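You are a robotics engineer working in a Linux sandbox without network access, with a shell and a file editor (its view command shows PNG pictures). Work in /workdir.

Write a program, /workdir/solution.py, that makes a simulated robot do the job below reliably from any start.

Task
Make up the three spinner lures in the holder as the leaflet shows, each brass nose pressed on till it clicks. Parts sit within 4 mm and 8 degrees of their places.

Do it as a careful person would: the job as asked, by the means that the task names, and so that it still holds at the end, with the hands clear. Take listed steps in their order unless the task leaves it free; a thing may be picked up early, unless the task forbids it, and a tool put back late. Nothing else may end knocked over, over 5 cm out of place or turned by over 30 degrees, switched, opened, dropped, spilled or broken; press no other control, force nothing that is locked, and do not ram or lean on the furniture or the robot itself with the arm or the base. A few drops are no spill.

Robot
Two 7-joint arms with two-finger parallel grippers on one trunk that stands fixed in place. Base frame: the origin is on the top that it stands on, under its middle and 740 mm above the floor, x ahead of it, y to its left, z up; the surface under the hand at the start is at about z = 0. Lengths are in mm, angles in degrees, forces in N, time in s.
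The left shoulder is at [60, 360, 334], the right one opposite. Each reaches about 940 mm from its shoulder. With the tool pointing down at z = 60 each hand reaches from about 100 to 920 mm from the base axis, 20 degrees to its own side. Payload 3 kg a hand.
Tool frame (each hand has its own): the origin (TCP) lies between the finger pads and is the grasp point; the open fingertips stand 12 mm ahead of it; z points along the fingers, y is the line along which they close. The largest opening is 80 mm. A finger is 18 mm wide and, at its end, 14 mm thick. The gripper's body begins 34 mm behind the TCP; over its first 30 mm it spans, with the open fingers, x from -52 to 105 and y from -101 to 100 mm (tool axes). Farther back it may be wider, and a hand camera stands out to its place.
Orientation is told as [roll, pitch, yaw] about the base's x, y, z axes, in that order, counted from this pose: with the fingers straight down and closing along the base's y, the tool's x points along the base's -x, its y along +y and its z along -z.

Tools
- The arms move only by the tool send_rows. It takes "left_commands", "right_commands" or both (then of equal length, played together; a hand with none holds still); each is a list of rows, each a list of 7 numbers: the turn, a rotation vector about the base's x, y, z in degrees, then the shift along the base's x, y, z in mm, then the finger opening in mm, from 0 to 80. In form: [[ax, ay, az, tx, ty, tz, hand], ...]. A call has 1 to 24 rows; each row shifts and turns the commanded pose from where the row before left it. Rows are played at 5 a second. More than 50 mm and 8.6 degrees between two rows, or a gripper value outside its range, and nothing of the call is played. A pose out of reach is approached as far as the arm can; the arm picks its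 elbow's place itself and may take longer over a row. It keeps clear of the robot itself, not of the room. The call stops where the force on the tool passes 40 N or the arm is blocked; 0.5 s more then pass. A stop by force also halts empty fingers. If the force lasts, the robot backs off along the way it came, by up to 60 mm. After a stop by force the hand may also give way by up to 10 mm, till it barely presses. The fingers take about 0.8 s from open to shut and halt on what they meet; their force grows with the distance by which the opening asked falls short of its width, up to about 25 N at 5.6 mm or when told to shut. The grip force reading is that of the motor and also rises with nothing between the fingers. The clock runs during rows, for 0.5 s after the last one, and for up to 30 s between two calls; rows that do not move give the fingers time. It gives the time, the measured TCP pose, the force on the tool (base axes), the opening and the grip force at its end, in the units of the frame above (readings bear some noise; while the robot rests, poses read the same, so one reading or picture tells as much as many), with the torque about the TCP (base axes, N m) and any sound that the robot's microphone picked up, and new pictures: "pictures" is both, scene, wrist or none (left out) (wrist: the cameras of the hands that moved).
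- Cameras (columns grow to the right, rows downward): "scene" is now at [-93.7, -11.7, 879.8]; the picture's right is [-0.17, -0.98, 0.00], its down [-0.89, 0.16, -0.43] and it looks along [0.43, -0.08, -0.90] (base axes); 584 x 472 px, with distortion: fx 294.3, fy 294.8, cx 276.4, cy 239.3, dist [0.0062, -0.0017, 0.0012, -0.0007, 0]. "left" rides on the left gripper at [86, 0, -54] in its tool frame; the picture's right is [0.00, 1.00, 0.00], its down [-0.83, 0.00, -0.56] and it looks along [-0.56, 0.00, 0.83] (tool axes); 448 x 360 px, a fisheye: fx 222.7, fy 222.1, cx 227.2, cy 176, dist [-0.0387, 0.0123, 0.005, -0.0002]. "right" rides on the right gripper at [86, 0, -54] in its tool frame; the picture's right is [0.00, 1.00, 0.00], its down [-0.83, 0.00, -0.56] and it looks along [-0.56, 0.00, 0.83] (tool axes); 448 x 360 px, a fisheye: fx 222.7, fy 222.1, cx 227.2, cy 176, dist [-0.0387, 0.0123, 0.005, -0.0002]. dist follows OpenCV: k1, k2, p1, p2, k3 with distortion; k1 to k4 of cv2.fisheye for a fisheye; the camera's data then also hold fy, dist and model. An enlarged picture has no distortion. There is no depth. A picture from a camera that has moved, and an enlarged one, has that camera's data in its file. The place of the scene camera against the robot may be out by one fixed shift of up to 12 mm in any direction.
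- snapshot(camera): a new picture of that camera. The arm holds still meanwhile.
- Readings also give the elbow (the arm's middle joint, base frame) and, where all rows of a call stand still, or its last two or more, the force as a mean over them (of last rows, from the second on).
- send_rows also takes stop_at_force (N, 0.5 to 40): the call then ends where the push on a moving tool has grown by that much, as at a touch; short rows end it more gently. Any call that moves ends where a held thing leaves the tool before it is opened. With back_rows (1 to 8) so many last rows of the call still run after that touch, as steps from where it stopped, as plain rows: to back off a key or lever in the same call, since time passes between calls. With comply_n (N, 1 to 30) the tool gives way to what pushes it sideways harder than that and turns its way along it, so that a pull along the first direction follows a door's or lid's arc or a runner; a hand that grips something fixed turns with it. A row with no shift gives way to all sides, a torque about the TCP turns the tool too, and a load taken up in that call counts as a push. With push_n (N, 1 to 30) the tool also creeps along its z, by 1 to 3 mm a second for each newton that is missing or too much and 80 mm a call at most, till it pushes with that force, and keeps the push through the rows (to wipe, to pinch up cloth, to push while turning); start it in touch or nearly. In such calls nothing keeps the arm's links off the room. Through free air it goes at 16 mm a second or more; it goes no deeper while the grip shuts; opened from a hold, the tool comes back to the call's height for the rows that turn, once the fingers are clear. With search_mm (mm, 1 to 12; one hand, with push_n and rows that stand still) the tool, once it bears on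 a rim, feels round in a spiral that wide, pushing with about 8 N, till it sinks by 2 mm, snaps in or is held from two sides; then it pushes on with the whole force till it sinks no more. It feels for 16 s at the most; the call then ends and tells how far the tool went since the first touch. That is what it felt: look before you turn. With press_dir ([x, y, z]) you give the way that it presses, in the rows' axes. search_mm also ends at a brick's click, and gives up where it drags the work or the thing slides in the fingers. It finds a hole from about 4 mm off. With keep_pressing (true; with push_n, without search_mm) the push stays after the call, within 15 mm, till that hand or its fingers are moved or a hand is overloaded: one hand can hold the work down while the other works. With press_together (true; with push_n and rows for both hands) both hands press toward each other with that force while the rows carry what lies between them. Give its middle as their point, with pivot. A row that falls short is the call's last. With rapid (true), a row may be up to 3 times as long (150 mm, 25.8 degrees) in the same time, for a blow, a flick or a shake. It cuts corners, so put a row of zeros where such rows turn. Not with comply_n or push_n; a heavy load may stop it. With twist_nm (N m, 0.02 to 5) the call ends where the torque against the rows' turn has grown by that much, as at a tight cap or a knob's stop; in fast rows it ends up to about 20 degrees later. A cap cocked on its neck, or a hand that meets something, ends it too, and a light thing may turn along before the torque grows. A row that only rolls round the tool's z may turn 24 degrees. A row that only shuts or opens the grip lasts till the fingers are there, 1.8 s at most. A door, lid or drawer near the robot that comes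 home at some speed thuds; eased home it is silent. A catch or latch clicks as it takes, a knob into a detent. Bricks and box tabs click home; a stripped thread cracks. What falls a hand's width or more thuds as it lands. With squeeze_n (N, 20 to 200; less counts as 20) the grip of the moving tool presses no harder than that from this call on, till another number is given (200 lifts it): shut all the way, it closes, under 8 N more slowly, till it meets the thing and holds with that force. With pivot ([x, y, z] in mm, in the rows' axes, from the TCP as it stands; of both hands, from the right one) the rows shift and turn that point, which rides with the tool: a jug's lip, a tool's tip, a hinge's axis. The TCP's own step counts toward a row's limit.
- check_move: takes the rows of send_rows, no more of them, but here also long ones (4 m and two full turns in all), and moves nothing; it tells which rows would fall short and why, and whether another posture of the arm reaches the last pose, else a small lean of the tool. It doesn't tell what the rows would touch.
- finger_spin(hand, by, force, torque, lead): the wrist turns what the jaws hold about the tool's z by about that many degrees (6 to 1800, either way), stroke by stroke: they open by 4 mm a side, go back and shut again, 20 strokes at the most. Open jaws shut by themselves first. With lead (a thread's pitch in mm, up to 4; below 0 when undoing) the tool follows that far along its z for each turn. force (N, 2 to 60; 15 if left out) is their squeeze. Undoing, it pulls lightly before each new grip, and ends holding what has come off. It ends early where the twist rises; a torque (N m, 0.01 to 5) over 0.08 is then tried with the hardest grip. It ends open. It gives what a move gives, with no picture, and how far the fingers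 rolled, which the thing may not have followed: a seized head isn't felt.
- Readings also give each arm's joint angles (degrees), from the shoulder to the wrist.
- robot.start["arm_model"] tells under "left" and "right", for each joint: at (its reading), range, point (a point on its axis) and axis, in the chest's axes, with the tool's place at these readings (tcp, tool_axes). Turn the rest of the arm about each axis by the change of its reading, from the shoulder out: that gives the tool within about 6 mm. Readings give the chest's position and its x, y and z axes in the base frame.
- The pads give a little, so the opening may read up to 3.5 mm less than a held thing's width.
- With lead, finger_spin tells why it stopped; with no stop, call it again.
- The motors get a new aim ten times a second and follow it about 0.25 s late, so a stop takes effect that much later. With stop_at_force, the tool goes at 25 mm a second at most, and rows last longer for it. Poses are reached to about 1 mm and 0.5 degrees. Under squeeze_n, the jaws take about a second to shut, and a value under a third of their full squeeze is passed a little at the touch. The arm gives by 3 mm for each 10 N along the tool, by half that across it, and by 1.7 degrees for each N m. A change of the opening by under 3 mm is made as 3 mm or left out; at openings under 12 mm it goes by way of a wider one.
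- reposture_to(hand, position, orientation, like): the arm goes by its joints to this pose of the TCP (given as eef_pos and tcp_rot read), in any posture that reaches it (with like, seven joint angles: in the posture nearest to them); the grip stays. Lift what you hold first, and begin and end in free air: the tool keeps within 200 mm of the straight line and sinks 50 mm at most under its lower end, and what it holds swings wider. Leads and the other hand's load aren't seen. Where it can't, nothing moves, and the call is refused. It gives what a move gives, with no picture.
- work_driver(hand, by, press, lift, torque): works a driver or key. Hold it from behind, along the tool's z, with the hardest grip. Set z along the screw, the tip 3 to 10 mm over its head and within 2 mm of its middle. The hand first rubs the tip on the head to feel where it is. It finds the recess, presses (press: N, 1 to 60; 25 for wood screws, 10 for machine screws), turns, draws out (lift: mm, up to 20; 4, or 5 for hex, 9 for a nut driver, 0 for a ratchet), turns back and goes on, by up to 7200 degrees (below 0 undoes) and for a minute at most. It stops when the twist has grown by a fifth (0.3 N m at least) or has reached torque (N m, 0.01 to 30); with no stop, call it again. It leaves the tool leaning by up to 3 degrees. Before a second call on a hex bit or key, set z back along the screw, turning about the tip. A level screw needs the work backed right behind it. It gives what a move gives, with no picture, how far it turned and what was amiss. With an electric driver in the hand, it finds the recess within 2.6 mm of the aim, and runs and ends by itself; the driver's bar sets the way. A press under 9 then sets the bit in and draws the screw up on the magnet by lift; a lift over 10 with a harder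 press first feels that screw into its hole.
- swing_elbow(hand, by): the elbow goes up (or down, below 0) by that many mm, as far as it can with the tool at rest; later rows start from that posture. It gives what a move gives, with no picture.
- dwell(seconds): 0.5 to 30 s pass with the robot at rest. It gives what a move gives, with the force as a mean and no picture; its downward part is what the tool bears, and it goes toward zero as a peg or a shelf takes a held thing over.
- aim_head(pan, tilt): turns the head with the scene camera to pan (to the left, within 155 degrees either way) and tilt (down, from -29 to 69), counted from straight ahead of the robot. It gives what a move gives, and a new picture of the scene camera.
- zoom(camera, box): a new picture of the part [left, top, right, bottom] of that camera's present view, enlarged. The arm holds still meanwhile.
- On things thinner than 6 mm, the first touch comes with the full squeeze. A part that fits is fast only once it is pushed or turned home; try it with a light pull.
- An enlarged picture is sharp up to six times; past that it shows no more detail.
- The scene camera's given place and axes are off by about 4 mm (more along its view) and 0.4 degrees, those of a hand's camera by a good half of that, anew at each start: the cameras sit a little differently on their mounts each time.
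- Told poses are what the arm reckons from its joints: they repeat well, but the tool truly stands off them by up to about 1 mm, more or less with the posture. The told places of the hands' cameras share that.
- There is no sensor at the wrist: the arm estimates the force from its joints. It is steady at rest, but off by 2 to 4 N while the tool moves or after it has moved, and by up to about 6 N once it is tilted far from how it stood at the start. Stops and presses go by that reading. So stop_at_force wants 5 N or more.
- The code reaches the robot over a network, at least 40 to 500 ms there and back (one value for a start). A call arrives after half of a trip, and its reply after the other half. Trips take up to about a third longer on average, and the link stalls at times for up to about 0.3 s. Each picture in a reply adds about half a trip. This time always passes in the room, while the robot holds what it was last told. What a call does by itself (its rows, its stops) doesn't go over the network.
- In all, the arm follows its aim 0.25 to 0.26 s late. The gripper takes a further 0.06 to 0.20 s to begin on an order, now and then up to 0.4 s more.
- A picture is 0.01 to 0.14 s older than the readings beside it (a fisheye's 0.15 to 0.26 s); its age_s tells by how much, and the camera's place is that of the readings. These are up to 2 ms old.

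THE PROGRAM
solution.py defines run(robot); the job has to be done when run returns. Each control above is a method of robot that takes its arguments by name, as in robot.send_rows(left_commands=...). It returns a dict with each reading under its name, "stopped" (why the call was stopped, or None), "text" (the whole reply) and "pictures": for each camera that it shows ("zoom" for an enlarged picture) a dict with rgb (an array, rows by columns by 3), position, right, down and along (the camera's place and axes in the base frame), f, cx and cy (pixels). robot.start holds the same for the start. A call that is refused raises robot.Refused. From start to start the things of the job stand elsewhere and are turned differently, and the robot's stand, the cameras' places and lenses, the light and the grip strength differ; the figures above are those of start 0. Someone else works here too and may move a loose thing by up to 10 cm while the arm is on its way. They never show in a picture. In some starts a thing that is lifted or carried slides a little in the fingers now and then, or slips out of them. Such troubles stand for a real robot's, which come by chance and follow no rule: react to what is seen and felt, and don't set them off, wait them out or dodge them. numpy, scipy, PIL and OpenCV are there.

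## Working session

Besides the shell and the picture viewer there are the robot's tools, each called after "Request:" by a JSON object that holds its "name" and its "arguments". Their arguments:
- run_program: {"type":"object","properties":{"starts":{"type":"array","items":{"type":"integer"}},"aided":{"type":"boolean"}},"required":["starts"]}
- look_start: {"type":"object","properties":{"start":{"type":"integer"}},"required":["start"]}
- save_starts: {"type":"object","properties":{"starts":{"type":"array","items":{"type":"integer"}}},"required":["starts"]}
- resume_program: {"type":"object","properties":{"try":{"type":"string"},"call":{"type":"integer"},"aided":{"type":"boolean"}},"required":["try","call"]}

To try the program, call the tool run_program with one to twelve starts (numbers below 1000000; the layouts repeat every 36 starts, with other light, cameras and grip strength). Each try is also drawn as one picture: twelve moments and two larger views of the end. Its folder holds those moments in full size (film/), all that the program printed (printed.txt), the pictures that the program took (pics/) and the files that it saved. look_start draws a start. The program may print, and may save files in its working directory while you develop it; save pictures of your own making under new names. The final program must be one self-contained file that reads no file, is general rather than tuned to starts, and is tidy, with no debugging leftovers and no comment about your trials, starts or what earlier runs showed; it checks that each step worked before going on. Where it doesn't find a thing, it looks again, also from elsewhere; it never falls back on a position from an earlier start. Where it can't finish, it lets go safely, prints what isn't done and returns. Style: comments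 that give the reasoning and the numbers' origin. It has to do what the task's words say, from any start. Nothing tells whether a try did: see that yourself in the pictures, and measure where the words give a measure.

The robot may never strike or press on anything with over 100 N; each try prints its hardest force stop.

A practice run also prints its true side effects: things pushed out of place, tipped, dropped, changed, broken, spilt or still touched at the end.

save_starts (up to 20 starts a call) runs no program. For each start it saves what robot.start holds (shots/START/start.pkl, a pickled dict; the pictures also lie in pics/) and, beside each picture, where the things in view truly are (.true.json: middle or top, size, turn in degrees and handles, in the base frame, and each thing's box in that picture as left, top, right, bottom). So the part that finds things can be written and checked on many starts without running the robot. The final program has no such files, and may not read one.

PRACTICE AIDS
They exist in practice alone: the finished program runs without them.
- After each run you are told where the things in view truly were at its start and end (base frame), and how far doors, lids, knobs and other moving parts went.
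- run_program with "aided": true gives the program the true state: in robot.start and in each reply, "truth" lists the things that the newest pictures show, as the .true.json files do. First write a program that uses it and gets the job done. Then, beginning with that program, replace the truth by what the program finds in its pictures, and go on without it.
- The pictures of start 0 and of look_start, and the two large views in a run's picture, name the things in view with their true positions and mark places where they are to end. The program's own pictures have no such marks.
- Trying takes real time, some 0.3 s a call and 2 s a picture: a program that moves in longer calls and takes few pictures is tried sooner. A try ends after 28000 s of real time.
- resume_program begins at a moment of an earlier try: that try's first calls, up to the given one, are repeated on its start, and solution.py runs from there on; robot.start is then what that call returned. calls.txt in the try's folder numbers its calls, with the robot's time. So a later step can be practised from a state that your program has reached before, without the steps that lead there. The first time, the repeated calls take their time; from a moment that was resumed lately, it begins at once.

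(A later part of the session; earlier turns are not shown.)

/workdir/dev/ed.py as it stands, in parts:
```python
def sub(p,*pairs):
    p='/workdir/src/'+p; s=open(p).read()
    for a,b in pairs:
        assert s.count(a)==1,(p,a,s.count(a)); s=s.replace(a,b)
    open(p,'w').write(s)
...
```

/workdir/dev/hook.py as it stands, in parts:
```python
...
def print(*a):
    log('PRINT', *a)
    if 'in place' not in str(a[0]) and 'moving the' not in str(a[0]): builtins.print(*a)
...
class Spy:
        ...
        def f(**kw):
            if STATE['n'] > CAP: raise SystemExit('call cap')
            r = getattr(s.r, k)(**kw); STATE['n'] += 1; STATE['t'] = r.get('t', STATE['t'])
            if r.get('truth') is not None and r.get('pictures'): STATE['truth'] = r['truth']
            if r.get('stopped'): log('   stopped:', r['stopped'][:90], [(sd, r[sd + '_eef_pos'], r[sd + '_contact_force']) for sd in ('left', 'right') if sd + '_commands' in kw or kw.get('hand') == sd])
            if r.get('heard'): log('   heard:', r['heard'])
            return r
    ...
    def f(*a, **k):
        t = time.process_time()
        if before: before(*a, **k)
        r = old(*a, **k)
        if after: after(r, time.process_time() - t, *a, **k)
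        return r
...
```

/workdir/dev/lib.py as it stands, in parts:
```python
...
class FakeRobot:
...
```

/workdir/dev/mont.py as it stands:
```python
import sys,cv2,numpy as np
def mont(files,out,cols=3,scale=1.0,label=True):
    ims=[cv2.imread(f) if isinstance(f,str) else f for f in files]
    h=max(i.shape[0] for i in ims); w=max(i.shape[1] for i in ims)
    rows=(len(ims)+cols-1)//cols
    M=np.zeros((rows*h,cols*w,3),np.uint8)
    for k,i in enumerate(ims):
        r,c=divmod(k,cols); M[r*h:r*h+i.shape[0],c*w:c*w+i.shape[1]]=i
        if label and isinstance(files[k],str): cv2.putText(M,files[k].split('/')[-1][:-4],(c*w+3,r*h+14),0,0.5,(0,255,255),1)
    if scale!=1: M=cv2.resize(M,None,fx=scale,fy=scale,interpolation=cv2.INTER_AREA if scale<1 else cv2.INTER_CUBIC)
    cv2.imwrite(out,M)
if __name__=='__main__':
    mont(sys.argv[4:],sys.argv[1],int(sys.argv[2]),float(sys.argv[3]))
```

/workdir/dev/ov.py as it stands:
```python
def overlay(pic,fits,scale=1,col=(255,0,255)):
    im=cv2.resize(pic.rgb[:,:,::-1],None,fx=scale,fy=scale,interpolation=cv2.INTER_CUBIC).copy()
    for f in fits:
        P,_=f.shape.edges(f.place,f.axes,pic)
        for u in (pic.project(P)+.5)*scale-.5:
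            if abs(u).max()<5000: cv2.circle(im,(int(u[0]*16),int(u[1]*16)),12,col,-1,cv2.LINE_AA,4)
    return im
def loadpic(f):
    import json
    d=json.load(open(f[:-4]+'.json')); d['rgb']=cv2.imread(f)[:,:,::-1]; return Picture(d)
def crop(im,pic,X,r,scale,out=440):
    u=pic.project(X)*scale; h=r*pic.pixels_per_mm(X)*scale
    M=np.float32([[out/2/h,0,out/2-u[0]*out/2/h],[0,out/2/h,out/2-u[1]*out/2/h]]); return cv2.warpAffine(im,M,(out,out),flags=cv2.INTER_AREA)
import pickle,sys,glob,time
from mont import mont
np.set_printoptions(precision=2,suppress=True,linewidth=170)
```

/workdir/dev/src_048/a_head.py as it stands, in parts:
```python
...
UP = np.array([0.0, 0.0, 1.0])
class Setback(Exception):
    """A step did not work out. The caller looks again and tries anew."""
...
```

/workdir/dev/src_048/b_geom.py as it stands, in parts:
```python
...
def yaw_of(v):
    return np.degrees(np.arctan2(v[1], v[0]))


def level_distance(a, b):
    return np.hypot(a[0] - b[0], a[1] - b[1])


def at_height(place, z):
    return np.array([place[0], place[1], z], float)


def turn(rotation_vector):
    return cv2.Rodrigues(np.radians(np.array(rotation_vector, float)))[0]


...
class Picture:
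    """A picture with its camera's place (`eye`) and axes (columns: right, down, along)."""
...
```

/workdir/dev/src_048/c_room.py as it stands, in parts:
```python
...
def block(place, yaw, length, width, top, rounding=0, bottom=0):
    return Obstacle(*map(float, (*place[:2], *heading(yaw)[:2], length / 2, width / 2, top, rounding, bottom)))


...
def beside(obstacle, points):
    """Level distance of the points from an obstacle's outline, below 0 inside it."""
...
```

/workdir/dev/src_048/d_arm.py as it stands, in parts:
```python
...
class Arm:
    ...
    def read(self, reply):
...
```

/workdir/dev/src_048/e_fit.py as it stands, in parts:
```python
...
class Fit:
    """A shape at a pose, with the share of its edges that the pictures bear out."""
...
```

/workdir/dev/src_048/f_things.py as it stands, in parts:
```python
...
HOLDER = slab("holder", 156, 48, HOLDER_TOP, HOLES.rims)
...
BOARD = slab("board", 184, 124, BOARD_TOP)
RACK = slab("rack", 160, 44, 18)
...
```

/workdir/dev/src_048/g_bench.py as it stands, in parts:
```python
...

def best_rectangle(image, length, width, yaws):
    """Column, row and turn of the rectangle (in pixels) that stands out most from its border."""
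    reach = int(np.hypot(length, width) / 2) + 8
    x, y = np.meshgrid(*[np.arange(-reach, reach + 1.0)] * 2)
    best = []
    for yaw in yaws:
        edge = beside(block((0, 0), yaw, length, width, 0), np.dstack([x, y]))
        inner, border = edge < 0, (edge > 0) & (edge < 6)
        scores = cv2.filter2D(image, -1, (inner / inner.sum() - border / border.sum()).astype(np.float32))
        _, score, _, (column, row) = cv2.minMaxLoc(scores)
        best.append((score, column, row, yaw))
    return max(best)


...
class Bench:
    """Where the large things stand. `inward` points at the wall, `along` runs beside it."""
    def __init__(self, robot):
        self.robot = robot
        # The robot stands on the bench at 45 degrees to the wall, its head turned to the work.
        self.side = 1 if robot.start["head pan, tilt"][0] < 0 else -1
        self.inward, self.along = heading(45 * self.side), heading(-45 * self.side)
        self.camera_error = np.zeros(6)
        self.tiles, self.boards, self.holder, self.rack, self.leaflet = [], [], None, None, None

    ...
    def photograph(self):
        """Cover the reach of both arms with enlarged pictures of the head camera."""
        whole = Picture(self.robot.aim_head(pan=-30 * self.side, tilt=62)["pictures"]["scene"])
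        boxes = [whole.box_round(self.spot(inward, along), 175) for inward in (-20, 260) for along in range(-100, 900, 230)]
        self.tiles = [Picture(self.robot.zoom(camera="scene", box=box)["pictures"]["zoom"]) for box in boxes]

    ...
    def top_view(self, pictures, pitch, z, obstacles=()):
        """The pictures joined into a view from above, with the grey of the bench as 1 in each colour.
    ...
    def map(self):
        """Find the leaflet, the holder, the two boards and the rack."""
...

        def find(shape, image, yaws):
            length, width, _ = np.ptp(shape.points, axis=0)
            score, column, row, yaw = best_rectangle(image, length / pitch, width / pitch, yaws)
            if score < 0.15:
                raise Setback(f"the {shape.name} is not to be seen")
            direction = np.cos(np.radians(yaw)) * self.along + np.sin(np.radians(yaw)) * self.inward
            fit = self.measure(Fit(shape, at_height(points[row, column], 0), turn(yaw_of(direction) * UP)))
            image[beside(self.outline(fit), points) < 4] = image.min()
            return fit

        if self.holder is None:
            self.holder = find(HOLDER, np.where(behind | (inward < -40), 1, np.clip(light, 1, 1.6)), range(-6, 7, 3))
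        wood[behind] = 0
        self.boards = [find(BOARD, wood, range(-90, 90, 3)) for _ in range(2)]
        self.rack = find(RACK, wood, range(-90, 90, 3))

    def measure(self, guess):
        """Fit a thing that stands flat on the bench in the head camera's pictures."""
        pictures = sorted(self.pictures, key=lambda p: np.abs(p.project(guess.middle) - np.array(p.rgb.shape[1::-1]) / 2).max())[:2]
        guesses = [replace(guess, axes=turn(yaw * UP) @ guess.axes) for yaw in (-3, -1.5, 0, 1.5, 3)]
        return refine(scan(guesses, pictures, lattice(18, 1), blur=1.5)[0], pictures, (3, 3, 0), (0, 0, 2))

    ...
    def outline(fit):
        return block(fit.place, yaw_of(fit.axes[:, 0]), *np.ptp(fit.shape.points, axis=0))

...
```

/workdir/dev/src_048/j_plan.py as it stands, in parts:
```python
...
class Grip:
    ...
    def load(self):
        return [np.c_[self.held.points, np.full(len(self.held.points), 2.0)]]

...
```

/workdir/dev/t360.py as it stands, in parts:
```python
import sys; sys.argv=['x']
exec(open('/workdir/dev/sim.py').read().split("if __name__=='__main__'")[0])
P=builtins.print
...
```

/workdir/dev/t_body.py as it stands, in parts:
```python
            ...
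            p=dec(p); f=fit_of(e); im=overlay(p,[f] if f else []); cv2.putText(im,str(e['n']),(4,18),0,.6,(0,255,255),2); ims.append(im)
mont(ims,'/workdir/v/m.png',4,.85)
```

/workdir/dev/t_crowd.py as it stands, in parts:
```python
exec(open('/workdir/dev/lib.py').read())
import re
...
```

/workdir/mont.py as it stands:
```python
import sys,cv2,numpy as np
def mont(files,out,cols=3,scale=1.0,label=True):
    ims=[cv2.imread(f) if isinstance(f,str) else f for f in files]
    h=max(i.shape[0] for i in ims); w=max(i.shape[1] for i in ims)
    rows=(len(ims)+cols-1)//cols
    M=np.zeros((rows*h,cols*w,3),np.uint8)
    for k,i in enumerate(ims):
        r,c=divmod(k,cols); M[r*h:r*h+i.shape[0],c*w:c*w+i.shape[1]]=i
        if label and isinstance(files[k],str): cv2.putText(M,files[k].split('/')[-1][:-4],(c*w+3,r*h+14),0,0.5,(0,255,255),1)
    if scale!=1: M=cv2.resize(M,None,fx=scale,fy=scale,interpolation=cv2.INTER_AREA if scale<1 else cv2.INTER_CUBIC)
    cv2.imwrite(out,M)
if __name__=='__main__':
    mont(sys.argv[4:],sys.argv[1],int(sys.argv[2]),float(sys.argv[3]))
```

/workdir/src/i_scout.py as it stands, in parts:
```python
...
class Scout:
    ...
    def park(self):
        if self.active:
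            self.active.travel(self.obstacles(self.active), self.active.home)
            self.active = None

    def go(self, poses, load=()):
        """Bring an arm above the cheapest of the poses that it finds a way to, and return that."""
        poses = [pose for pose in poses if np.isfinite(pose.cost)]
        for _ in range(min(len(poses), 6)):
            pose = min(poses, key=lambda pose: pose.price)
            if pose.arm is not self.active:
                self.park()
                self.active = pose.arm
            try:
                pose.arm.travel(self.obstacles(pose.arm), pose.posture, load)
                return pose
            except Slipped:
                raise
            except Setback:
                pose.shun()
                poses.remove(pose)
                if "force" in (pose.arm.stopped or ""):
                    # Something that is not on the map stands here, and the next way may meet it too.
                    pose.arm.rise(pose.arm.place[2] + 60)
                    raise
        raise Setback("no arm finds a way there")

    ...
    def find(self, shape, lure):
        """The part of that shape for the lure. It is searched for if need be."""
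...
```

Request:
{"name": "run_program", "arguments": {"starts": [368,372,374,375,376], "aided": true}}

```text
start 368: the program ran to its end; ended at 1735 s after 875 calls; force stops 0; side effects: none; picture: runs/048_start368/film.png
truly, at the start (base frame, mm): yellow lure body middle [392.0, 93.0, 49.0], turned -137.0 degrees; big red bead middle [431.0, 240.0, 7.0], turned 60.0 degrees; gold propeller middle [638.0, 316.0, 5.0], turned 118.0 degrees; small black bead middle [475.0, 101.0, 6.0], turned -118.0 degrees; green lure body middle [468.0, 165.0, 49.0], turned -137.0 degrees; big orange bead middle [506.0, 80.0, 7.0], turned -17.0 degrees; silver propeller middle [271.0, 274.0, 5.0], turned 15.0 degrees; blue lure body middle [430.0, 129.0, 49.0], turned -137.0 degrees; big pink bead middle [314.0, -48.0, 7.0], turned -63.0 degrees; gold propeller middle [360.0, 368.0, 5.0], turned -3.0 degrees; small yellow bead middle [546.0, 282.0, 18.0], turned -55.0 degrees; brass nose middle [371.0, 188.0, 7.0], turned -169.0 degrees; brass nose middle [503.0, 132.0, 7.0], turned 64.0 degrees; brass nose middle [233.0, 124.0, 7.0], turned -91.0 degrees; leaflet middle [632.0, 0.0, 133.0], turned -139.0 degrees; lure body rack middle [430.0, 129.0, 9.0], turned -137.0 degrees
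truly, at the end (base frame, mm): yellow lure body middle [389.0, 262.0, 51.0], turned 117.0 degrees; big red bead middle [389.0, 262.0, 53.0], turned 74.0 degrees; gold propeller middle [304.0, 176.0, 65.0], turned 44.0 degrees; small black bead middle [389.0, 262.0, 76.0], turned -7.0 degrees; green lure body middle [346.0, 219.0, 51.0], turned -121.0 degrees; big orange bead middle [346.0, 219.0, 53.0], turned -113.0 degrees; silver propeller middle [346.0, 220.0, 65.0], turned 46.0 degrees; small white bead middle [346.0, 219.0, 76.0], turned -84.0 degrees; blue lure body middle [304.0, 177.0, 51.0], turned -122.0 degrees; big pink bead middle [304.0, 177.0, 53.0], turned 97.0 degrees; gold propeller middle [389.0, 262.0, 65.0], turned 45.0 degrees; small yellow bead middle [305.0, 176.0, 76.0], turned -41.0 degrees; brass nose middle [389.0, 262.0, 96.0], turned 39.0 degrees; brass nose middle [346.0, 219.0, 96.0], turned 40.0 degrees; brass nose middle [304.0, 176.0, 96.0], turned 38.0 degrees
The yellow lure is done.
The green lure is done.
The blue lure is done.

start 372: the program ran to its end; ended at 26 s after 41 calls; force stops 0; side effects: none; picture: runs/048_start372/film.png
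truly, at the start (base frame, mm): yellow lure body middle [396.0, 98.0, 49.0], turned -142.0 degrees; big red bead middle [418.0, 203.0, 7.0], turned 7.0 degrees; gold propeller middle [371.0, 328.0, 5.0], turned -38.0 degrees; small black bead middle [495.0, 100.0, 6.0], turned 3.0 degrees; green lure body middle [479.0, 161.0, 49.0], turned -142.0 degrees; big orange bead middle [509.0, 460.0, 7.0], turned 138.0 degrees; silver propeller middle [293.0, 136.0, 5.0], turned 21.0 degrees; small white bead middle [240.0, 17.0, 18.0], turned 14.0 degrees; blue lure body middle [438.0, 130.0, 49.0], turned -142.0 degrees; big pink bead middle [318.0, -51.0, 7.0], turned -172.0 degrees; gold propeller middle [666.0, 443.0, 5.0], turned 13.0 degrees; small yellow bead middle [556.0, 231.0, 6.0], turned -76.0 degrees; brass nose middle [154.0, -61.0, 19.0], turned 0.0 degrees; brass nose middle [479.0, 255.0, 7.0], turned 25.0 degrees; brass nose middle [218.0, 157.0, 7.0], turned -60.0 degrees; leaflet middle [590.0, -15.0, 133.0], turned -139.0 degrees
truly, at the end (base frame, mm): yellow lure body middle [396.0, 98.0, 49.0], turned -142.0 degrees; big red bead middle [418.0, 203.0, 7.0], turned 7.0 degrees; gold propeller middle [371.0, 328.0, 5.0], turned -38.0 degrees; small black bead middle [495.0, 100.0, 6.0], turned 3.0 degrees; green lure body middle [479.0, 161.0, 49.0], turned -142.0 degrees; big orange bead middle [509.0, 460.0, 7.0], turned 138.0 degrees; silver propeller middle [293.0, 136.0, 5.0], turned 21.0 degrees; blue lure body middle [438.0, 130.0, 49.0], turned -142.0 degrees; gold propeller middle [666.0, 443.0, 5.0], turned 13.0 degrees; small yellow bead middle [556.0, 231.0, 6.0], turned -76.0 degrees; brass nose middle [154.0, -61.0, 19.0],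 turned 0.0 degrees; brass nose middle [479.0, 255.0, 7.0], turned 25.0 degrees; brass nose middle [218.0, 157.0, 7.0], turned -60.0 degrees
the left camera does not see the holder's holes
the left camera does not see the holder's holes
the left camera does not see the holder's holes
No lure is done: the holder could not be measured.

start 374: the program ran to its end; ended at 1290 s after 833 calls; force stops 0; side effects: none; picture: runs/048_start374/film.png
truly, at the start (base frame, mm): yellow lure body middle [472.0, -171.0, 49.0], turned -47.0 degrees; big red bead middle [380.0, -371.0, 7.0], turned 51.0 degrees; gold propeller middle [129.0, 93.0, 5.0], turned 13.0 degrees; small black bead middle [386.0, -329.0, 6.0], turned -64.0 degrees; green lure body middle [401.0, -94.0, 49.0], turned -47.0 degrees; big orange bead middle [223.0, -157.0, 7.0], turned 177.0 degrees; silver propeller middle [570.0, -521.0, 5.0], turned -113.0 degrees; small white bead middle [450.0, -272.0, 6.0], turned 129.0 degrees; blue lure body middle [436.0, -133.0, 49.0], turned -47.0 degrees; big pink bead middle [431.0, -52.0, 7.0], turned 173.0 degrees; gold propeller middle [127.0, -198.0, 5.0], turned 7.0 degrees; small yellow bead middle [328.0, -248.0, 6.0], turned -101.0 degrees; brass nose middle [420.0, -224.0, 7.0], turned 58.0 degrees; brass nose middle [214.0, 108.0, 7.0], turned -139.0 degrees; brass nose middle [465.0, -437.0, 7.0], turned -81.0 degrees; leaflet middle [544.0, 41.0, 133.0], turned -44.0 degrees
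truly, at the end (base frame, mm): yellow lure body middle [304.0, -176.0, 51.0], turned -62.0 degrees; big red bead middle [304.0, -176.0, 53.0], turned 108.0 degrees; gold propeller middle [388.0, -261.0, 65.0], turned -45.0 degrees; small black bead middle [304.0, -176.0, 76.0], turned 44.0 degrees; green lure body middle [346.0, -219.0, 51.0], turned -59.0 degrees; big orange bead middle [345.0, -219.0, 53.0], turned 1.0 degrees; silver propeller middle [346.0, -219.0, 65.0], turned -43.0 degrees; small white bead middle [346.0, -219.0, 76.0], turned -168.0 degrees; blue lure body middle [389.0, -261.0, 51.0], turned 72.0 degrees; big pink bead middle [389.0, -262.0, 53.0], turned -82.0 degrees; gold propeller middle [304.0, -176.0, 65.0], turned 134.0 degrees; small yellow bead middle [388.0, -262.0, 76.0], turned 6.0 degrees; brass nose middle [346.0, -219.0, 96.0], turned 138.0 degrees; brass nose middle [389.0, -261.0, 96.0], turned 137.0 degrees; brass nose middle [304.0, -176.0, 96.0], turned -52.0 degrees
the fingers missed the small bead
The yellow lure is done.
The green lure is done.
The blue lure is done.

start 375: the program ran to its end; ended at 1409 s after 889 calls; force stops 0; side effects: none; picture: runs/048_start375/film.png
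truly, at the start (base frame, mm): yellow lure body middle [431.0, 124.0, 49.0], turned -143.0 degrees; big red bead middle [143.0, 76.0, 19.0], turned -140.0 degrees; gold propeller middle [635.0, 269.0, 5.0], turned 14.0 degrees; small black bead middle [292.0, 351.0, 6.0], turned -108.0 degrees; green lure body middle [515.0, 186.0, 49.0], turned -143.0 degrees; big orange bead middle [407.0, 349.0, 7.0], turned -17.0 degrees; silver propeller middle [347.0, 69.0, 5.0], turned -4.0 degrees; small white bead middle [379.0, 26.0, 6.0], turned 154.0 degrees; blue lure body middle [473.0, 155.0, 49.0], turned -143.0 degrees; big pink bead middle [429.0, 262.0, 7.0], turned 4.0 degrees; gold propeller middle [403.0, 195.0, 6.0], turned 125.0 degrees; small yellow bead middle [273.0, 193.0, 6.0], turned 155.0 degrees; brass nose middle [227.0, -6.0, 7.0], turned -177.0 degrees; brass nose middle [622.0, 206.0, 7.0], turned 171.0 degrees; brass nose middle [256.0, 240.0, 7.0], turned 143.0 degrees; leaflet middle [663.0, 22.0, 133.0], turned -136.0 degrees
truly, at the end (base frame, mm): yellow lure body middle [389.0, 262.0, 51.0], turned -125.0 degrees; gold propeller middle [389.0, 261.0, 65.0], turned -135.0 degrees; small black bead middle [388.0, 262.0, 76.0], turned -93.0 degrees; green lure body middle [346.0, 219.0, 51.0], turned -123.0 degrees; big orange bead middle [346.0, 218.0, 53.0], turned -74.0 degrees; silver propeller middle [346.0, 220.0, 65.0], turned 47.0 degrees; small white bead middle [345.0, 219.0, 76.0], turned 33.0 degrees; blue lure body middle [304.0, 176.0, 51.0], turned -125.0 degrees; big pink bead middle [303.0, 176.0, 53.0], turned 39.0 degrees; gold propeller middle [304.0, 176.0, 65.0], turned -135.0 degrees; small yellow bead middle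 [304.0, 177.0, 76.0], turned 111.0 degrees; brass nose middle [304.0, 176.0, 96.0], turned 43.0 degrees; brass nose middle [346.0, 219.0, 96.0], turned -134.0 degrees; brass nose middle [389.0, 262.0, 96.0], turned -137.0 degrees
The yellow lure is done.
The green lure is done.
The blue lure is done.

start 376: the program ran to its end; ended at 1212 s after 787 calls; force stops 0; side effects: none; picture: runs/048_start376/film.png
truly, at the start (base frame, mm): yellow lure body middle [388.0, 81.0, 49.0], turned -135.0 degrees; big red bead middle [244.0, -78.0, 7.0], turned 110.0 degrees; gold propeller middle [495.0, 248.0, 5.0], turned 153.0 degrees; small black bead middle [410.0, 338.0, 6.0], turned 149.0 degrees; green lure body middle [461.0, 155.0, 49.0], turned -135.0 degrees; big orange bead middle [511.0, 429.0, 19.0], turned 26.0 degrees; silver propeller middle [145.0, -149.0, 5.0], turned 69.0 degrees; blue lure body middle [424.0, 118.0, 49.0], turned -135.0 degrees; big pink bead middle [259.0, 186.0, 7.0], turned -14.0 degrees; gold propeller middle [249.0, 272.0, 5.0], turned -26.0 degrees; small yellow bead middle [563.0, 330.0, 6.0], turned 10.0 degrees; brass nose middle [271.0, 77.0, 19.0], turned 42.0 degrees; brass nose middle [542.0, 511.0, 18.0], turned -42.0 degrees; brass nose middle [216.0, 149.0, 6.0], turned -54.0 degrees; leaflet middle [631.0, 92.0, 133.0], turned -128.0 degrees; bead board middle [505.0, 431.0, 9.0], turned -128.0 degrees
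truly, at the end (base frame, mm): yellow lure body middle [389.0, 261.0, 51.0], turned 91.0 degrees; big red bead middle [388.0, 261.0, 53.0], turned -38.0 degrees; gold propeller middle [389.0, 262.0, 65.0], turned -134.0 degrees; small black bead middle [388.0, 261.0, 76.0], turned 101.0 degrees; green lure body middle [347.0, 220.0, 51.0], turned 106.0 degrees; big orange bead middle [346.0, 220.0, 53.0], turned -22.0 degrees; silver propeller middle [347.0, 219.0, 65.0], turned 46.0 degrees; blue lure body middle [303.0, 177.0, 51.0], turned 105.0 degrees; big pink bead middle [304.0, 177.0, 53.0], turned 103.0 degrees; gold propeller middle [303.0, 176.0, 65.0], turned 45.0 degrees; small yellow bead middle [304.0, 176.0, 76.0], turned -6.0 degrees; brass nose middle [389.0, 261.0, 96.0], turned 48.0 degrees; brass nose middle [347.0, 220.0, 96.0], turned 47.0 degrees; brass nose middle [303.0, 177.0, 96.0], turned 42.0 degrees
The yellow lure is done.
The green lure is done.
The blue lure is done.
```

```bash
cd /workdir; cat runs/048_start372/log.txt | cut -c1-250; cat runs/048_start372/calls.txt | cut -c1-200 | head -50; ls runs/048_start372/pics | head -40
```

```text
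[19 13s] PRINT the left camera does not see the holder's holes
[30 19s] PRINT the left camera does not see the holder's holes
[41 25s] PRINT the left camera does not see the holder's holes
[41 25s] PRINT No lure is done: the holder could not be measured.
[41 25s] cpu 14 MB 193
1 1.4 s send_rows
2 3.1 s send_rows
3 4.4 s reposture_to
4 5.7 s reposture_to
5 7.3 s send_rows
6 9.0 s send_rows
7 10.5 s reposture_to
8 12.2 s reposture_to
9 13.2 s aim_head
10 13.3 s zoom
11 13.4 s zoom
12 13.5 s zoom
13 13.6 s zoom
14 13.7 s zoom
15 13.7 s zoom
16 13.8 s zoom
17 13.9 s zoom
18 14.0 s zoom
19 14.1 s zoom
20 19.2 s aim_head
21 19.3 s zoom
22 19.4 s zoom
23 19.5 s zoom
24 19.6 s zoom
25 19.6 s zoom
26 19.7 s zoom
27 19.8 s zoom
28 19.9 s zoom
29 20.0 s zoom
30 20.1 s zoom
31 25.3 s aim_head
32 25.4 s zoom
33 25.4 s zoom
34 25.5 s zoom
35 25.6 s zoom
36 25.7 s zoom
37 25.8 s zoom
38 25.9 s zoom
39 26.0 s zoom
40 26.1 s zoom
41 26.1 s zoom
000_left.json
000_left.png
000_right.json
000_right.png
000_scene.json
000_scene.png
011_scene.json
011_scene.png
012_zoom.json
012_zoom.png
013_zoom.json
013_zoom.png
014_zoom.json
014_zoom.png
015_zoom.json
015_zoom.png
016_zoom.json
016_zoom.png
017_zoom.json
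017_zoom.png
018_zoom.json
018_zoom.png
019_zoom.json
019_zoom.png
020_zoom.json
020_zoom.png
021_zoom.json
021_zoom.png
022_scene.json
022_scene.png
023_zoom.json
023_zoom.png
024_zoom.json
024_zoom.png
025_zoom.json
025_zoom.png
026_zoom.json
026_zoom.png
027_zoom.json
027_zoom.png
```

View /workdir/runs/048_start372/film.png

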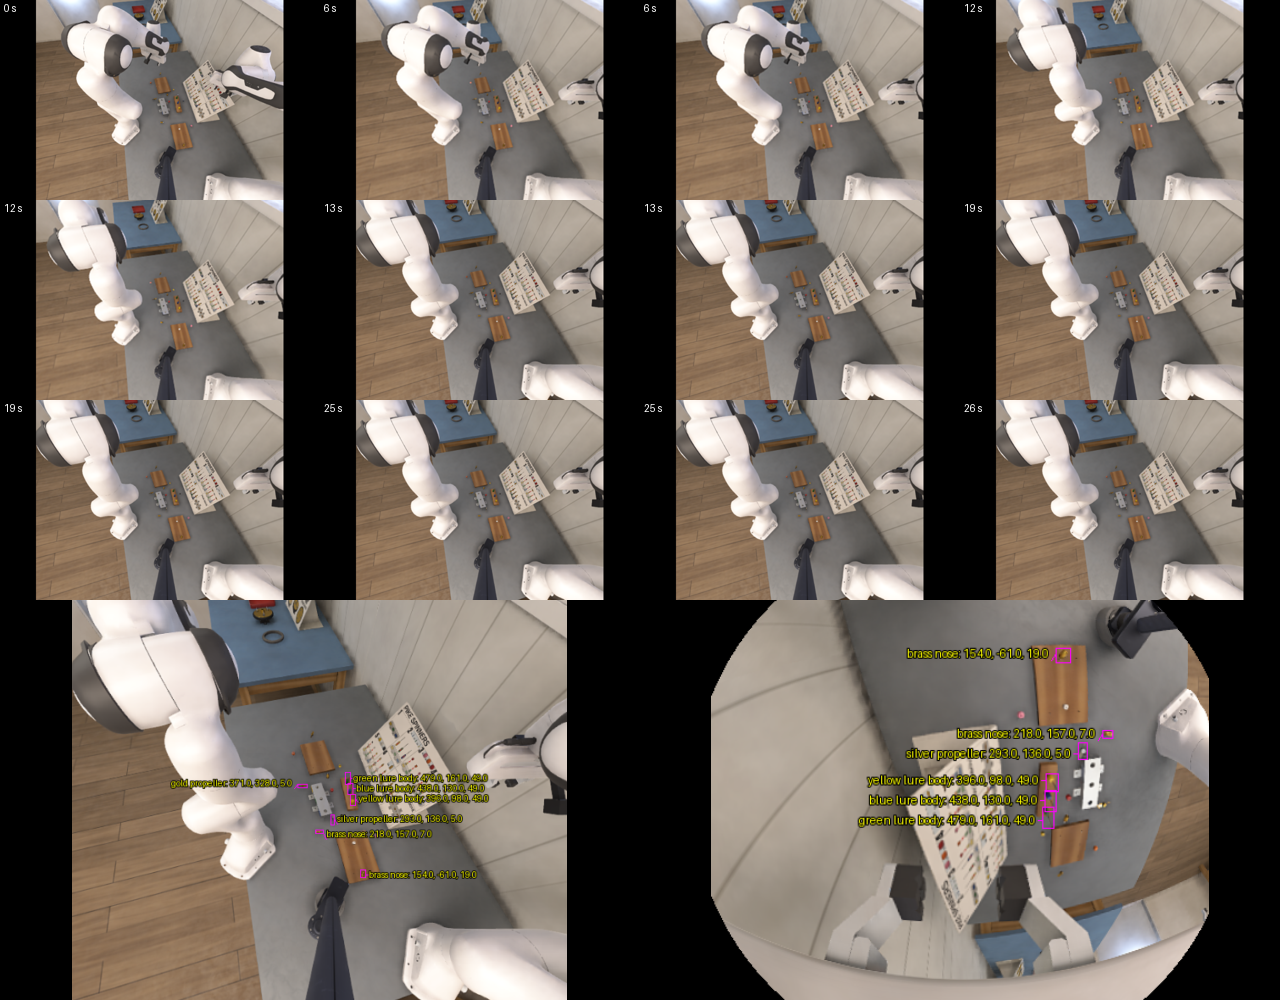

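```bash
cd /workdir; cat dev/lib.py; cat runs/048_start372/pics/012_zoom.json; ls runs | wc -l; ls runs/*/pics/012_zoom.png | wc -l; nproc
```

```text
import pickle,sys,glob,time,json,os
sys.path.insert(0,'/workdir/dev')
import numpy as np
from mont import mont
np.set_printoptions(precision=2,suppress=True,linewidth=170)
exec(''.join(open(f).read() for f in sorted(glob.glob('/workdir/src/*.py')))); exec(open('/workdir/dev/ov.py').read())
def dec(d):
    p=object.__new__(Picture); p.rgb=cv2.imdecode(d['png'],1); p.eye,p.axes,p.focal,p.centre=d['eye'],d['axes'],d['focal'],d['centre']; p.fisheye=False; p.edge_maps={}; return p
class FakeRobot:
    Refused=RuntimeError
    def __init__(s,start): s.start=dict(start); s.start['pictures']={k:dict(rgb=np.zeros((360,448,3),np.uint8),position=[0,0,0],right=[1,0,0],down=[0,1,0],along=[0,0,1],f=222,cx=224,cy=180) for k in('left','right')}
def loadrun(d,cls=None):
    D=pickle.load(open(d+'/data.pkl','rb')); r=FakeRobot(D['start']); b=(cls or Bench)(r)
    b.tiles=[dec(t) for t in D['tiles']]; b.holder=Fit(HOLDER,*D['holder']); b.rack=Fit(RACK,*D['rack']); b.boards=[Fit(BOARD,*x) for x in D['boards']]; b.leaflet=D['leaf']
    return D,r,b
{"position": [-98.9, 35.2, 882.6], "right": [0.4993, -0.8665, 0.0], "down": [-0.7649, -0.4407, -0.4697], "along": [0.407, 0.2345, -0.8828], "f": 1044.4, "cx": 173.4, "cy": -367.5, "age_s": 0.039}138
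99
2
```

```bash
cd /workdir; cat > dev/t_map.py <<'E'
exec(open('/workdir/dev/lib.py').read())
def pic(f):
    d=json.load(open(f[:-4]+'.json')); d['rgb']=cv2.imread(f)[...,::-1]; return Picture(d)
def bench_of(run):
    fs=sorted(glob.glob(run+'/pics/*'))
    fs=[f for f in fs if f.endswith('.png')]
    k=[i for i,f in enumerate(fs) if f.endswith('_scene.png') and not f.endswith('000_scene.png')][0]
    tiles=[pic(f) for f in fs[k+1:k+11]]
    whole=pic(fs[k]); side=1 if whole.axes[1,2]<0 else -1
    b=Bench(FakeRobot({'head pan, tilt':[-side,60]})); b.tiles=tiles; return b
if __name__=='__main__':
    b=bench_of(sys.argv[1]); b.map(); print(b.side,b.holder.place,b.holder.share,b.rack.place,[x.place for x in b.boards],b.leaflet)
    view,known,points=b.top_view(b.pictures,2.,6); light=cv2.blur(view.min(axis=2),(3,3))
    im=np.clip(view*100,0,255).astype(np.uint8); im2=np.repeat(np.clip((light-1)/.6*255,0,255).astype(np.uint8)[...,None],3,2)
    cv2.imwrite('/workdir/v/m.png',cv2.resize(np.hstack([im,im2])[...,::-1],None,fx=1.3,fy=1.3))
E
rm -f v/m.png; python dev/t_map.py runs/048_start372
```

```text
-1 [  36.47 -347.63   -0.  ] 0.20278132932187187 [436.6  128.37  -0.  ] [array([547.39, 348.16,  -0.  ]), array([203.74, -16.62,  -0.  ])] (array([526.79,  54.45,   0.  ]), array([0.75, 0.66, 0.  ]))
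```

View /workdir/v/m.png

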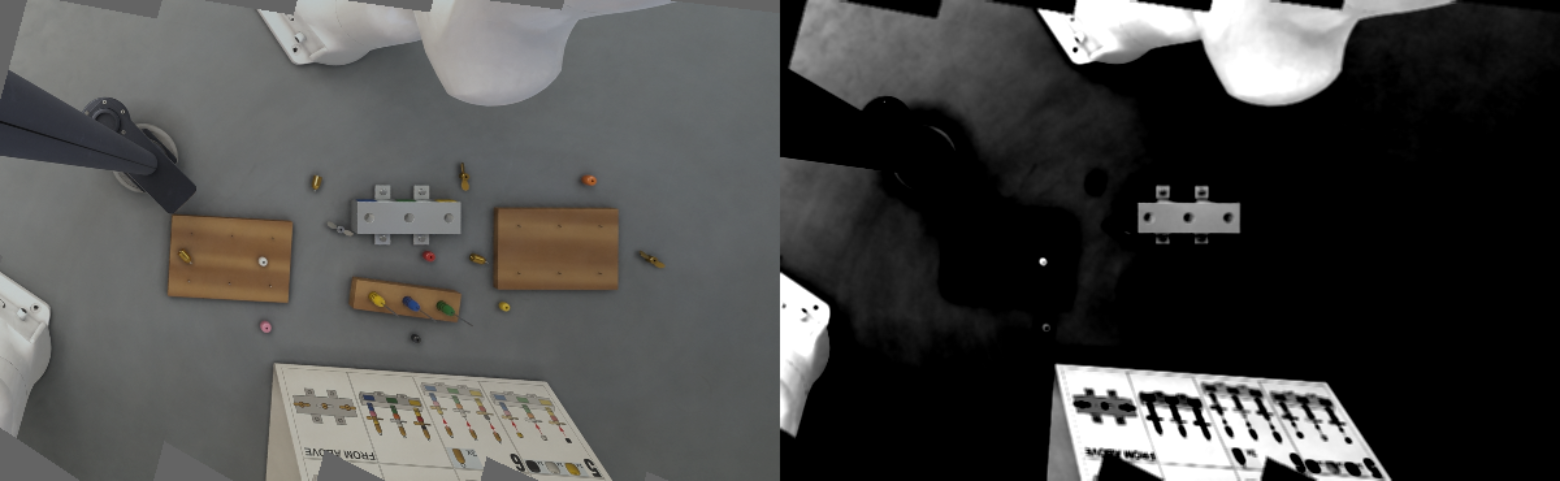

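```bash
cd /workdir; cat > dev/t_map2.py <<'E'
exec(open('/workdir/dev/t_map.py').read().split("if __name__")[0])
seen=set(); runs=[]
for r in sorted(glob.glob('runs/*_start*'))[::-1]:
    s=r.split('start')[1]
    if s not in seen and os.path.exists(r+'/pics/012_zoom.png'): seen.add(s); runs.append(r)
for r in runs[int(sys.argv[1])::2]:
    try:
        b=bench_of(r)
        if any(t.focal[0]<600 for t in b.tiles): continue
        b.map()
    except Exception as e: print(r,'ERR',repr(e)); continue
    view,known,points=b.top_view(b.pictures,2.,6); light=cv2.blur(view.min(axis=2),(3,3)); ratio=view[...,0]/view[...,2]
    true=np.array([346.5,-219.5*b.side,0]); H=block(true,yaw_of(b.along),156,48,24)
    paper=(np.abs((points-b.leaflet[0])@b.leaflet[1])<150)&(np.abs((points-b.leaflet[0])@b.behind_leaflet-60)<50)&known
    wood=[np.percentile(ratio[beside(b.outline(x),points)<-8],10) for x in (*b.boards,b.rack)]
    bare=known&(np.abs(points@b.inward-100)<150)&(np.abs(points@b.along-400)<400)
    print(r[5:],'holder off %.0f light %.2f share %.2f | paper %.2f bare90 %.2f | wood'%(level_distance(true,b.holder.place),np.median(light[beside(H,points)<-6]),b.holder.share,np.percentile(light[paper],60),np.percentile(light[bare&(beside(H,points)>30)],97)),np.array(wood),np.array([x.share for x in (*b.boards,b.rack)]),flush=True)
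E
(python dev/t_map2.py 0 > v/map0.txt &  python dev/t_map2.py 1 > v/map1.txt; wait); cat v/map0.txt v/map1.txt | sort -k6 -n | cut -c1-170
```

```text
runs/008_start0 ERR IndexError('list index out of range')
043_start373 holder off 93 light 0.99 share 0.86 | paper 1.55 bare90 1.08 | wood [1.89 1.86 1.28] [0.81 0.98 0.95]
046_start409 holder off 106 light 1.00 share 0.88 | paper 1.53 bare90 1.08 | wood [1.92 1.93 1.27] [0.97 0.83 0.95]
048_start372 holder off 646 light 1.33 share 0.20 | paper 1.58 bare90 1.07 | wood [1.87 1.92 1.12] [0.93 0.93 0.92]
044_start343 holder off 8 light 1.37 share 0.83 | paper 1.58 bare90 1.05 | wood [1.9  1.85 1.14] [0.89 0.96 0.92]
044_start342 holder off 4 light 1.41 share 0.84 | paper 1.60 bare90 1.10 | wood [1.87 1.85 1.17] [0.94 0.97 0.93]
046_start360 holder off 2 light 1.44 share 0.82 | paper 1.56 bare90 1.06 | wood [1.89 1.87 1.1 ] [0.9  0.76 0.89]
047_start370 holder off 10 light 1.44 share 0.82 | paper 1.55 bare90 1.09 | wood [1.86 1.84 1.54] [0.88 0.92 0.91]
048_start375 holder off 9 light 1.44 share 0.86 | paper 1.57 bare90 1.10 | wood [1.86 1.87 1.09] [0.97 0.97 0.93]
044_start369 holder off 3 light 1.45 share 0.86 | paper 1.55 bare90 1.08 | wood [1.89 1.87 1.3 ] [0.91 0.97 0.94]
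010_start37 holder off 4 light 1.46 share 0.79 | paper 1.70 bare90 1.04 | wood [1.9  1.86 1.08] [0.87 0.88 0.9 ]
010_start38 holder off 4 light 1.46 share 0.83 | paper 1.67 bare90 1.06 | wood [1.9  1.88 1.63] [0.92 0.93 0.9 ]
046_start366 holder off 8 light 1.46 share 0.85 | paper 1.54 bare90 1.09 | wood [1.91 1.89 1.12] [0.94 0.98 0.94]
047_start367 holder off 6 light 1.46 share 0.85 | paper 1.56 bare90 1.03 | wood [1.9  1.82 0.99] [0.93 0.91 0.94]
010_start36 holder off 11 light 1.47 share 0.80 | paper 1.56 bare90 1.07 | wood [1.88 1.85 1.19] [0.91 0.87 0.91]
046_start364 holder off 7 light 1.49 share 0.83 | paper 1.55 bare90 1.04 | wood [1.93 1.92 1.42] [0.86 0.85 0.91]
044_start361 holder off 6 light 1.50 share 0.82 | paper 1.58 bare90 1.07 | wood [1.89 1.85 1.08] [0.87 0.97 0.92]
047_start371 holder off 11 light 1.51 share 0.84 | paper 1.58 bare90 1.09 | wood [1.96 1.91 1.02] [0.93 0.89 0.93]
010_start39 holder off 10 light 1.52 share 0.85 | paper 1.68 bare90 1.04 | wood [1.93 1.88 1.16] [0.94 0.93 0.92]
010_start40 holder off 7 light 1.52 share 0.84 | paper 1.77 bare90 1.06 | wood [1.98 1.89 1.35] [0.89 0.92 0.95]
048_start374 holder off 8 light 1.54 share 0.82 | paper 1.60 bare90 1.06 | wood [1.95 1.93 1.12] [0.85 0.92 0.94]
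048_start368 holder off 13 light 1.58 share 0.77 | paper 1.60 bare90 1.13 | wood [1.92 1.9  1.19] [0.85 0.74 0.86]
044_start362 holder off 7 light 1.59 share 0.85 | paper 1.57 bare90 1.05 | wood [1.94 1.93 1.71] [0.94 0.94 0.91]
047_start365 holder off 10 light 1.60 share 0.84 | paper 1.59 bare90 1.14 | wood [1.91 1.9  1.28] [0.9  0.94 0.92]
```

```bash
cd /workdir; python - <<'E'
exec(open('/workdir/dev/ed.py').read())
sub('g_bench.py',("""        def find(shape, image, yaws):
            length, width, _ = np.ptp(shape.points, axis=0)
            score, column, row, yaw = best_rectangle(image, length / pitch, width / pitch, yaws)
            if score < 0.15:
                raise Setback(f"the {shape.name} is not to be seen")
            direction = np.cos(np.radians(yaw)) * self.along + np.sin(np.radians(yaw)) * self.inward
            fit = self.measure(Fit(shape, at_height(points[row, column], 0), turn(yaw_of(direction) * UP)))
            image[beside(self.outline(fit), points) < 4] = image.min()
            return fit

        if self.holder is None:
            self.holder = find(HOLDER, np.where(behind | (inward < -40), 1, np.clip(light, 1, 1.6)), range(-6, 7, 3))
        wood[behind] = 0
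        self.boards = [find(BOARD, wood, range(-90, 90, 3)) for _ in range(2)]
        self.rack = find(RACK, wood, range(-90, 90, 3))
""","""        def find(shape, image, candidates=1):
            fits = []
            for _ in range(candidates):
                column, row, yaw = best_rectangle(image, *np.ptp(shape.points, axis=0)[:2] / pitch)
                direction = np.cos(np.radians(yaw)) * self.along + np.sin(np.radians(yaw)) * self.inward
                fits.append(self.measure(Fit(shape, at_height(points[row, column], 0), turn(yaw_of(direction) * UP))))
                image[beside(self.outline(fits[-1]), points) < 4] = image.min()
            fit = max(fits, key=lambda fit: fit.share)
            if fit.share < 0.35:
                raise Setback(f"the {shape.name} is not to be seen")
            return fit

        if self.holder is None:
            # The steel is 1.3 to 1.6 times as bright as the bench. The leaflet and the arms are brighter still.
            white = behind | (inward < -40) | (level_distance(points.T, (60, -360 * self.side)).T < 200) \\
                | (level_distance(points.T, (60, 360 * self.side)).T < 200)
            self.holder = find(HOLDER, np.where(white, 1, np.clip(light, 1, 1.4)), candidates=3)
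        wood[behind] = 0
        self.boards = [find(BOARD, wood) for _ in range(2)]
        self.rack = find(RACK, wood)
"""),("""def best_rectangle(image, length, width, yaws):""","""def best_rectangle(image, length, width):"""),
("""    for yaw in yaws:
        edge = beside""","""    for yaw in range(-90, 90, 3):
        edge = beside"""),("    return max(best)\n","    return max(best)[1:]\n"))
sub('g_bench.py',("""            white = behind | (inward < -40) | (level_distance(points.T, (60, -360 * self.side)).T < 200) \\
                | (level_distance(points.T, (60, 360 * self.side)).T < 200)
""","""            white = behind | (inward < -40) | (np.hypot(points[..., 0] - 60, np.abs(points[..., 1]) - 360) < 200)
"""))
sub('i_scout.py',("""        self.park()
        bench.photograph()
        bench.map()
        self.unsure = [block""","""        self.park()
        bench.photograph()
        bench.holder = None
        bench.map()
        self.unsure = [block"""))
E
(python dev/t_map2.py 0 > v/map0.txt &  python dev/t_map2.py 1 > v/map1.txt; wait); cat v/map0.txt v/map1.txt | sort -k6 -n | cut -c1-170; python dev/t_map.py runs/046_start409
```

```text
runs/008_start0 ERR IndexError('list index out of range')
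043_start373 holder off 93 light 0.99 share 0.86 | paper 1.55 bare90 1.08 | wood [1.89 1.86 1.28] [0.81 0.98 0.95]
046_start409 holder off 106 light 1.00 share 0.88 | paper 1.53 bare90 1.08 | wood [1.92 1.93 1.27] [0.97 0.83 0.95]
048_start372 holder off 1 light 1.33 share 0.83 | paper 1.58 bare90 1.07 | wood [1.87 1.92 1.12] [0.93 0.93 0.92]
044_start343 holder off 8 light 1.37 share 0.83 | paper 1.58 bare90 1.05 | wood [1.9  1.85 1.14] [0.89 0.96 0.92]
044_start342 holder off 4 light 1.41 share 0.84 | paper 1.60 bare90 1.10 | wood [1.87 1.85 1.17] [0.94 0.97 0.93]
046_start360 holder off 2 light 1.44 share 0.82 | paper 1.56 bare90 1.06 | wood [1.89 1.87 1.1 ] [0.9  0.76 0.89]
047_start370 holder off 10 light 1.44 share 0.82 | paper 1.55 bare90 1.09 | wood [1.86 1.84 1.54] [0.88 0.92 0.91]
048_start375 holder off 9 light 1.44 share 0.86 | paper 1.57 bare90 1.10 | wood [1.86 1.87 1.09] [0.97 0.97 0.93]
044_start369 holder off 3 light 1.45 share 0.86 | paper 1.55 bare90 1.08 | wood [1.89 1.87 1.3 ] [0.91 0.97 0.94]
010_start37 holder off 4 light 1.46 share 0.79 | paper 1.70 bare90 1.04 | wood [1.9  1.86 1.08] [0.87 0.88 0.9 ]
010_start38 holder off 4 light 1.46 share 0.83 | paper 1.67 bare90 1.06 | wood [1.9  1.88 1.63] [0.92 0.93 0.9 ]
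046_start366 holder off 8 light 1.46 share 0.85 | paper 1.54 bare90 1.09 | wood [1.91 1.89 1.12] [0.94 0.98 0.94]
047_start367 holder off 6 light 1.46 share 0.85 | paper 1.56 bare90 1.03 | wood [1.9  1.82 0.99] [0.93 0.91 0.94]
010_start36 holder off 11 light 1.47 share 0.80 | paper 1.56 bare90 1.07 | wood [1.88 1.85 1.19] [0.91 0.87 0.91]
046_start364 holder off 7 light 1.49 share 0.83 | paper 1.55 bare90 1.04 | wood [1.93 1.92 1.42] [0.86 0.85 0.91]
044_start361 holder off 6 light 1.50 share 0.82 | paper 1.58 bare90 1.07 | wood [1.89 1.85 1.08] [0.87 0.97 0.92]
047_start371 holder off 11 light 1.51 share 0.84 | paper 1.58 bare90 1.09 | wood [1.96 1.91 1.02] [0.93 0.89 0.93]
010_start39 holder off 10 light 1.52 share 0.85 | paper 1.68 bare90 1.04 | wood [1.93 1.88 1.16] [0.94 0.93 0.92]
010_start40 holder off 7 light 1.52 share 0.84 | paper 1.77 bare90 1.06 | wood [1.98 1.89 1.35] [0.89 0.92 0.95]
048_start374 holder off 8 light 1.54 share 0.82 | paper 1.60 bare90 1.06 | wood [1.95 1.93 1.12] [0.85 0.92 0.94]
048_start368 holder off 13 light 1.58 share 0.77 | paper 1.60 bare90 1.13 | wood [1.92 1.9  1.19] [0.85 0.74 0.86]
044_start362 holder off 7 light 1.59 share 0.85 | paper 1.57 bare90 1.05 | wood [1.94 1.93 1.71] [0.94 0.94 0.91]
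047_start365 holder off 10 light 1.60 share 0.84 | paper 1.59 bare90 1.14 | wood [1.91 1.9  1.28] [0.9  0.94 0.92]
1 [ 270.13 -146.68    0.  ] 0.8830126959089087 [341.1  -67.95   0.  ] [array([ 472.51, -278.29,    0.  ]), array([121.34,  62.27,   0.  ])] (array([490.73, -56.57,   0.  ]), array([ 0.71, -0.7 ,  0.  ]))
```

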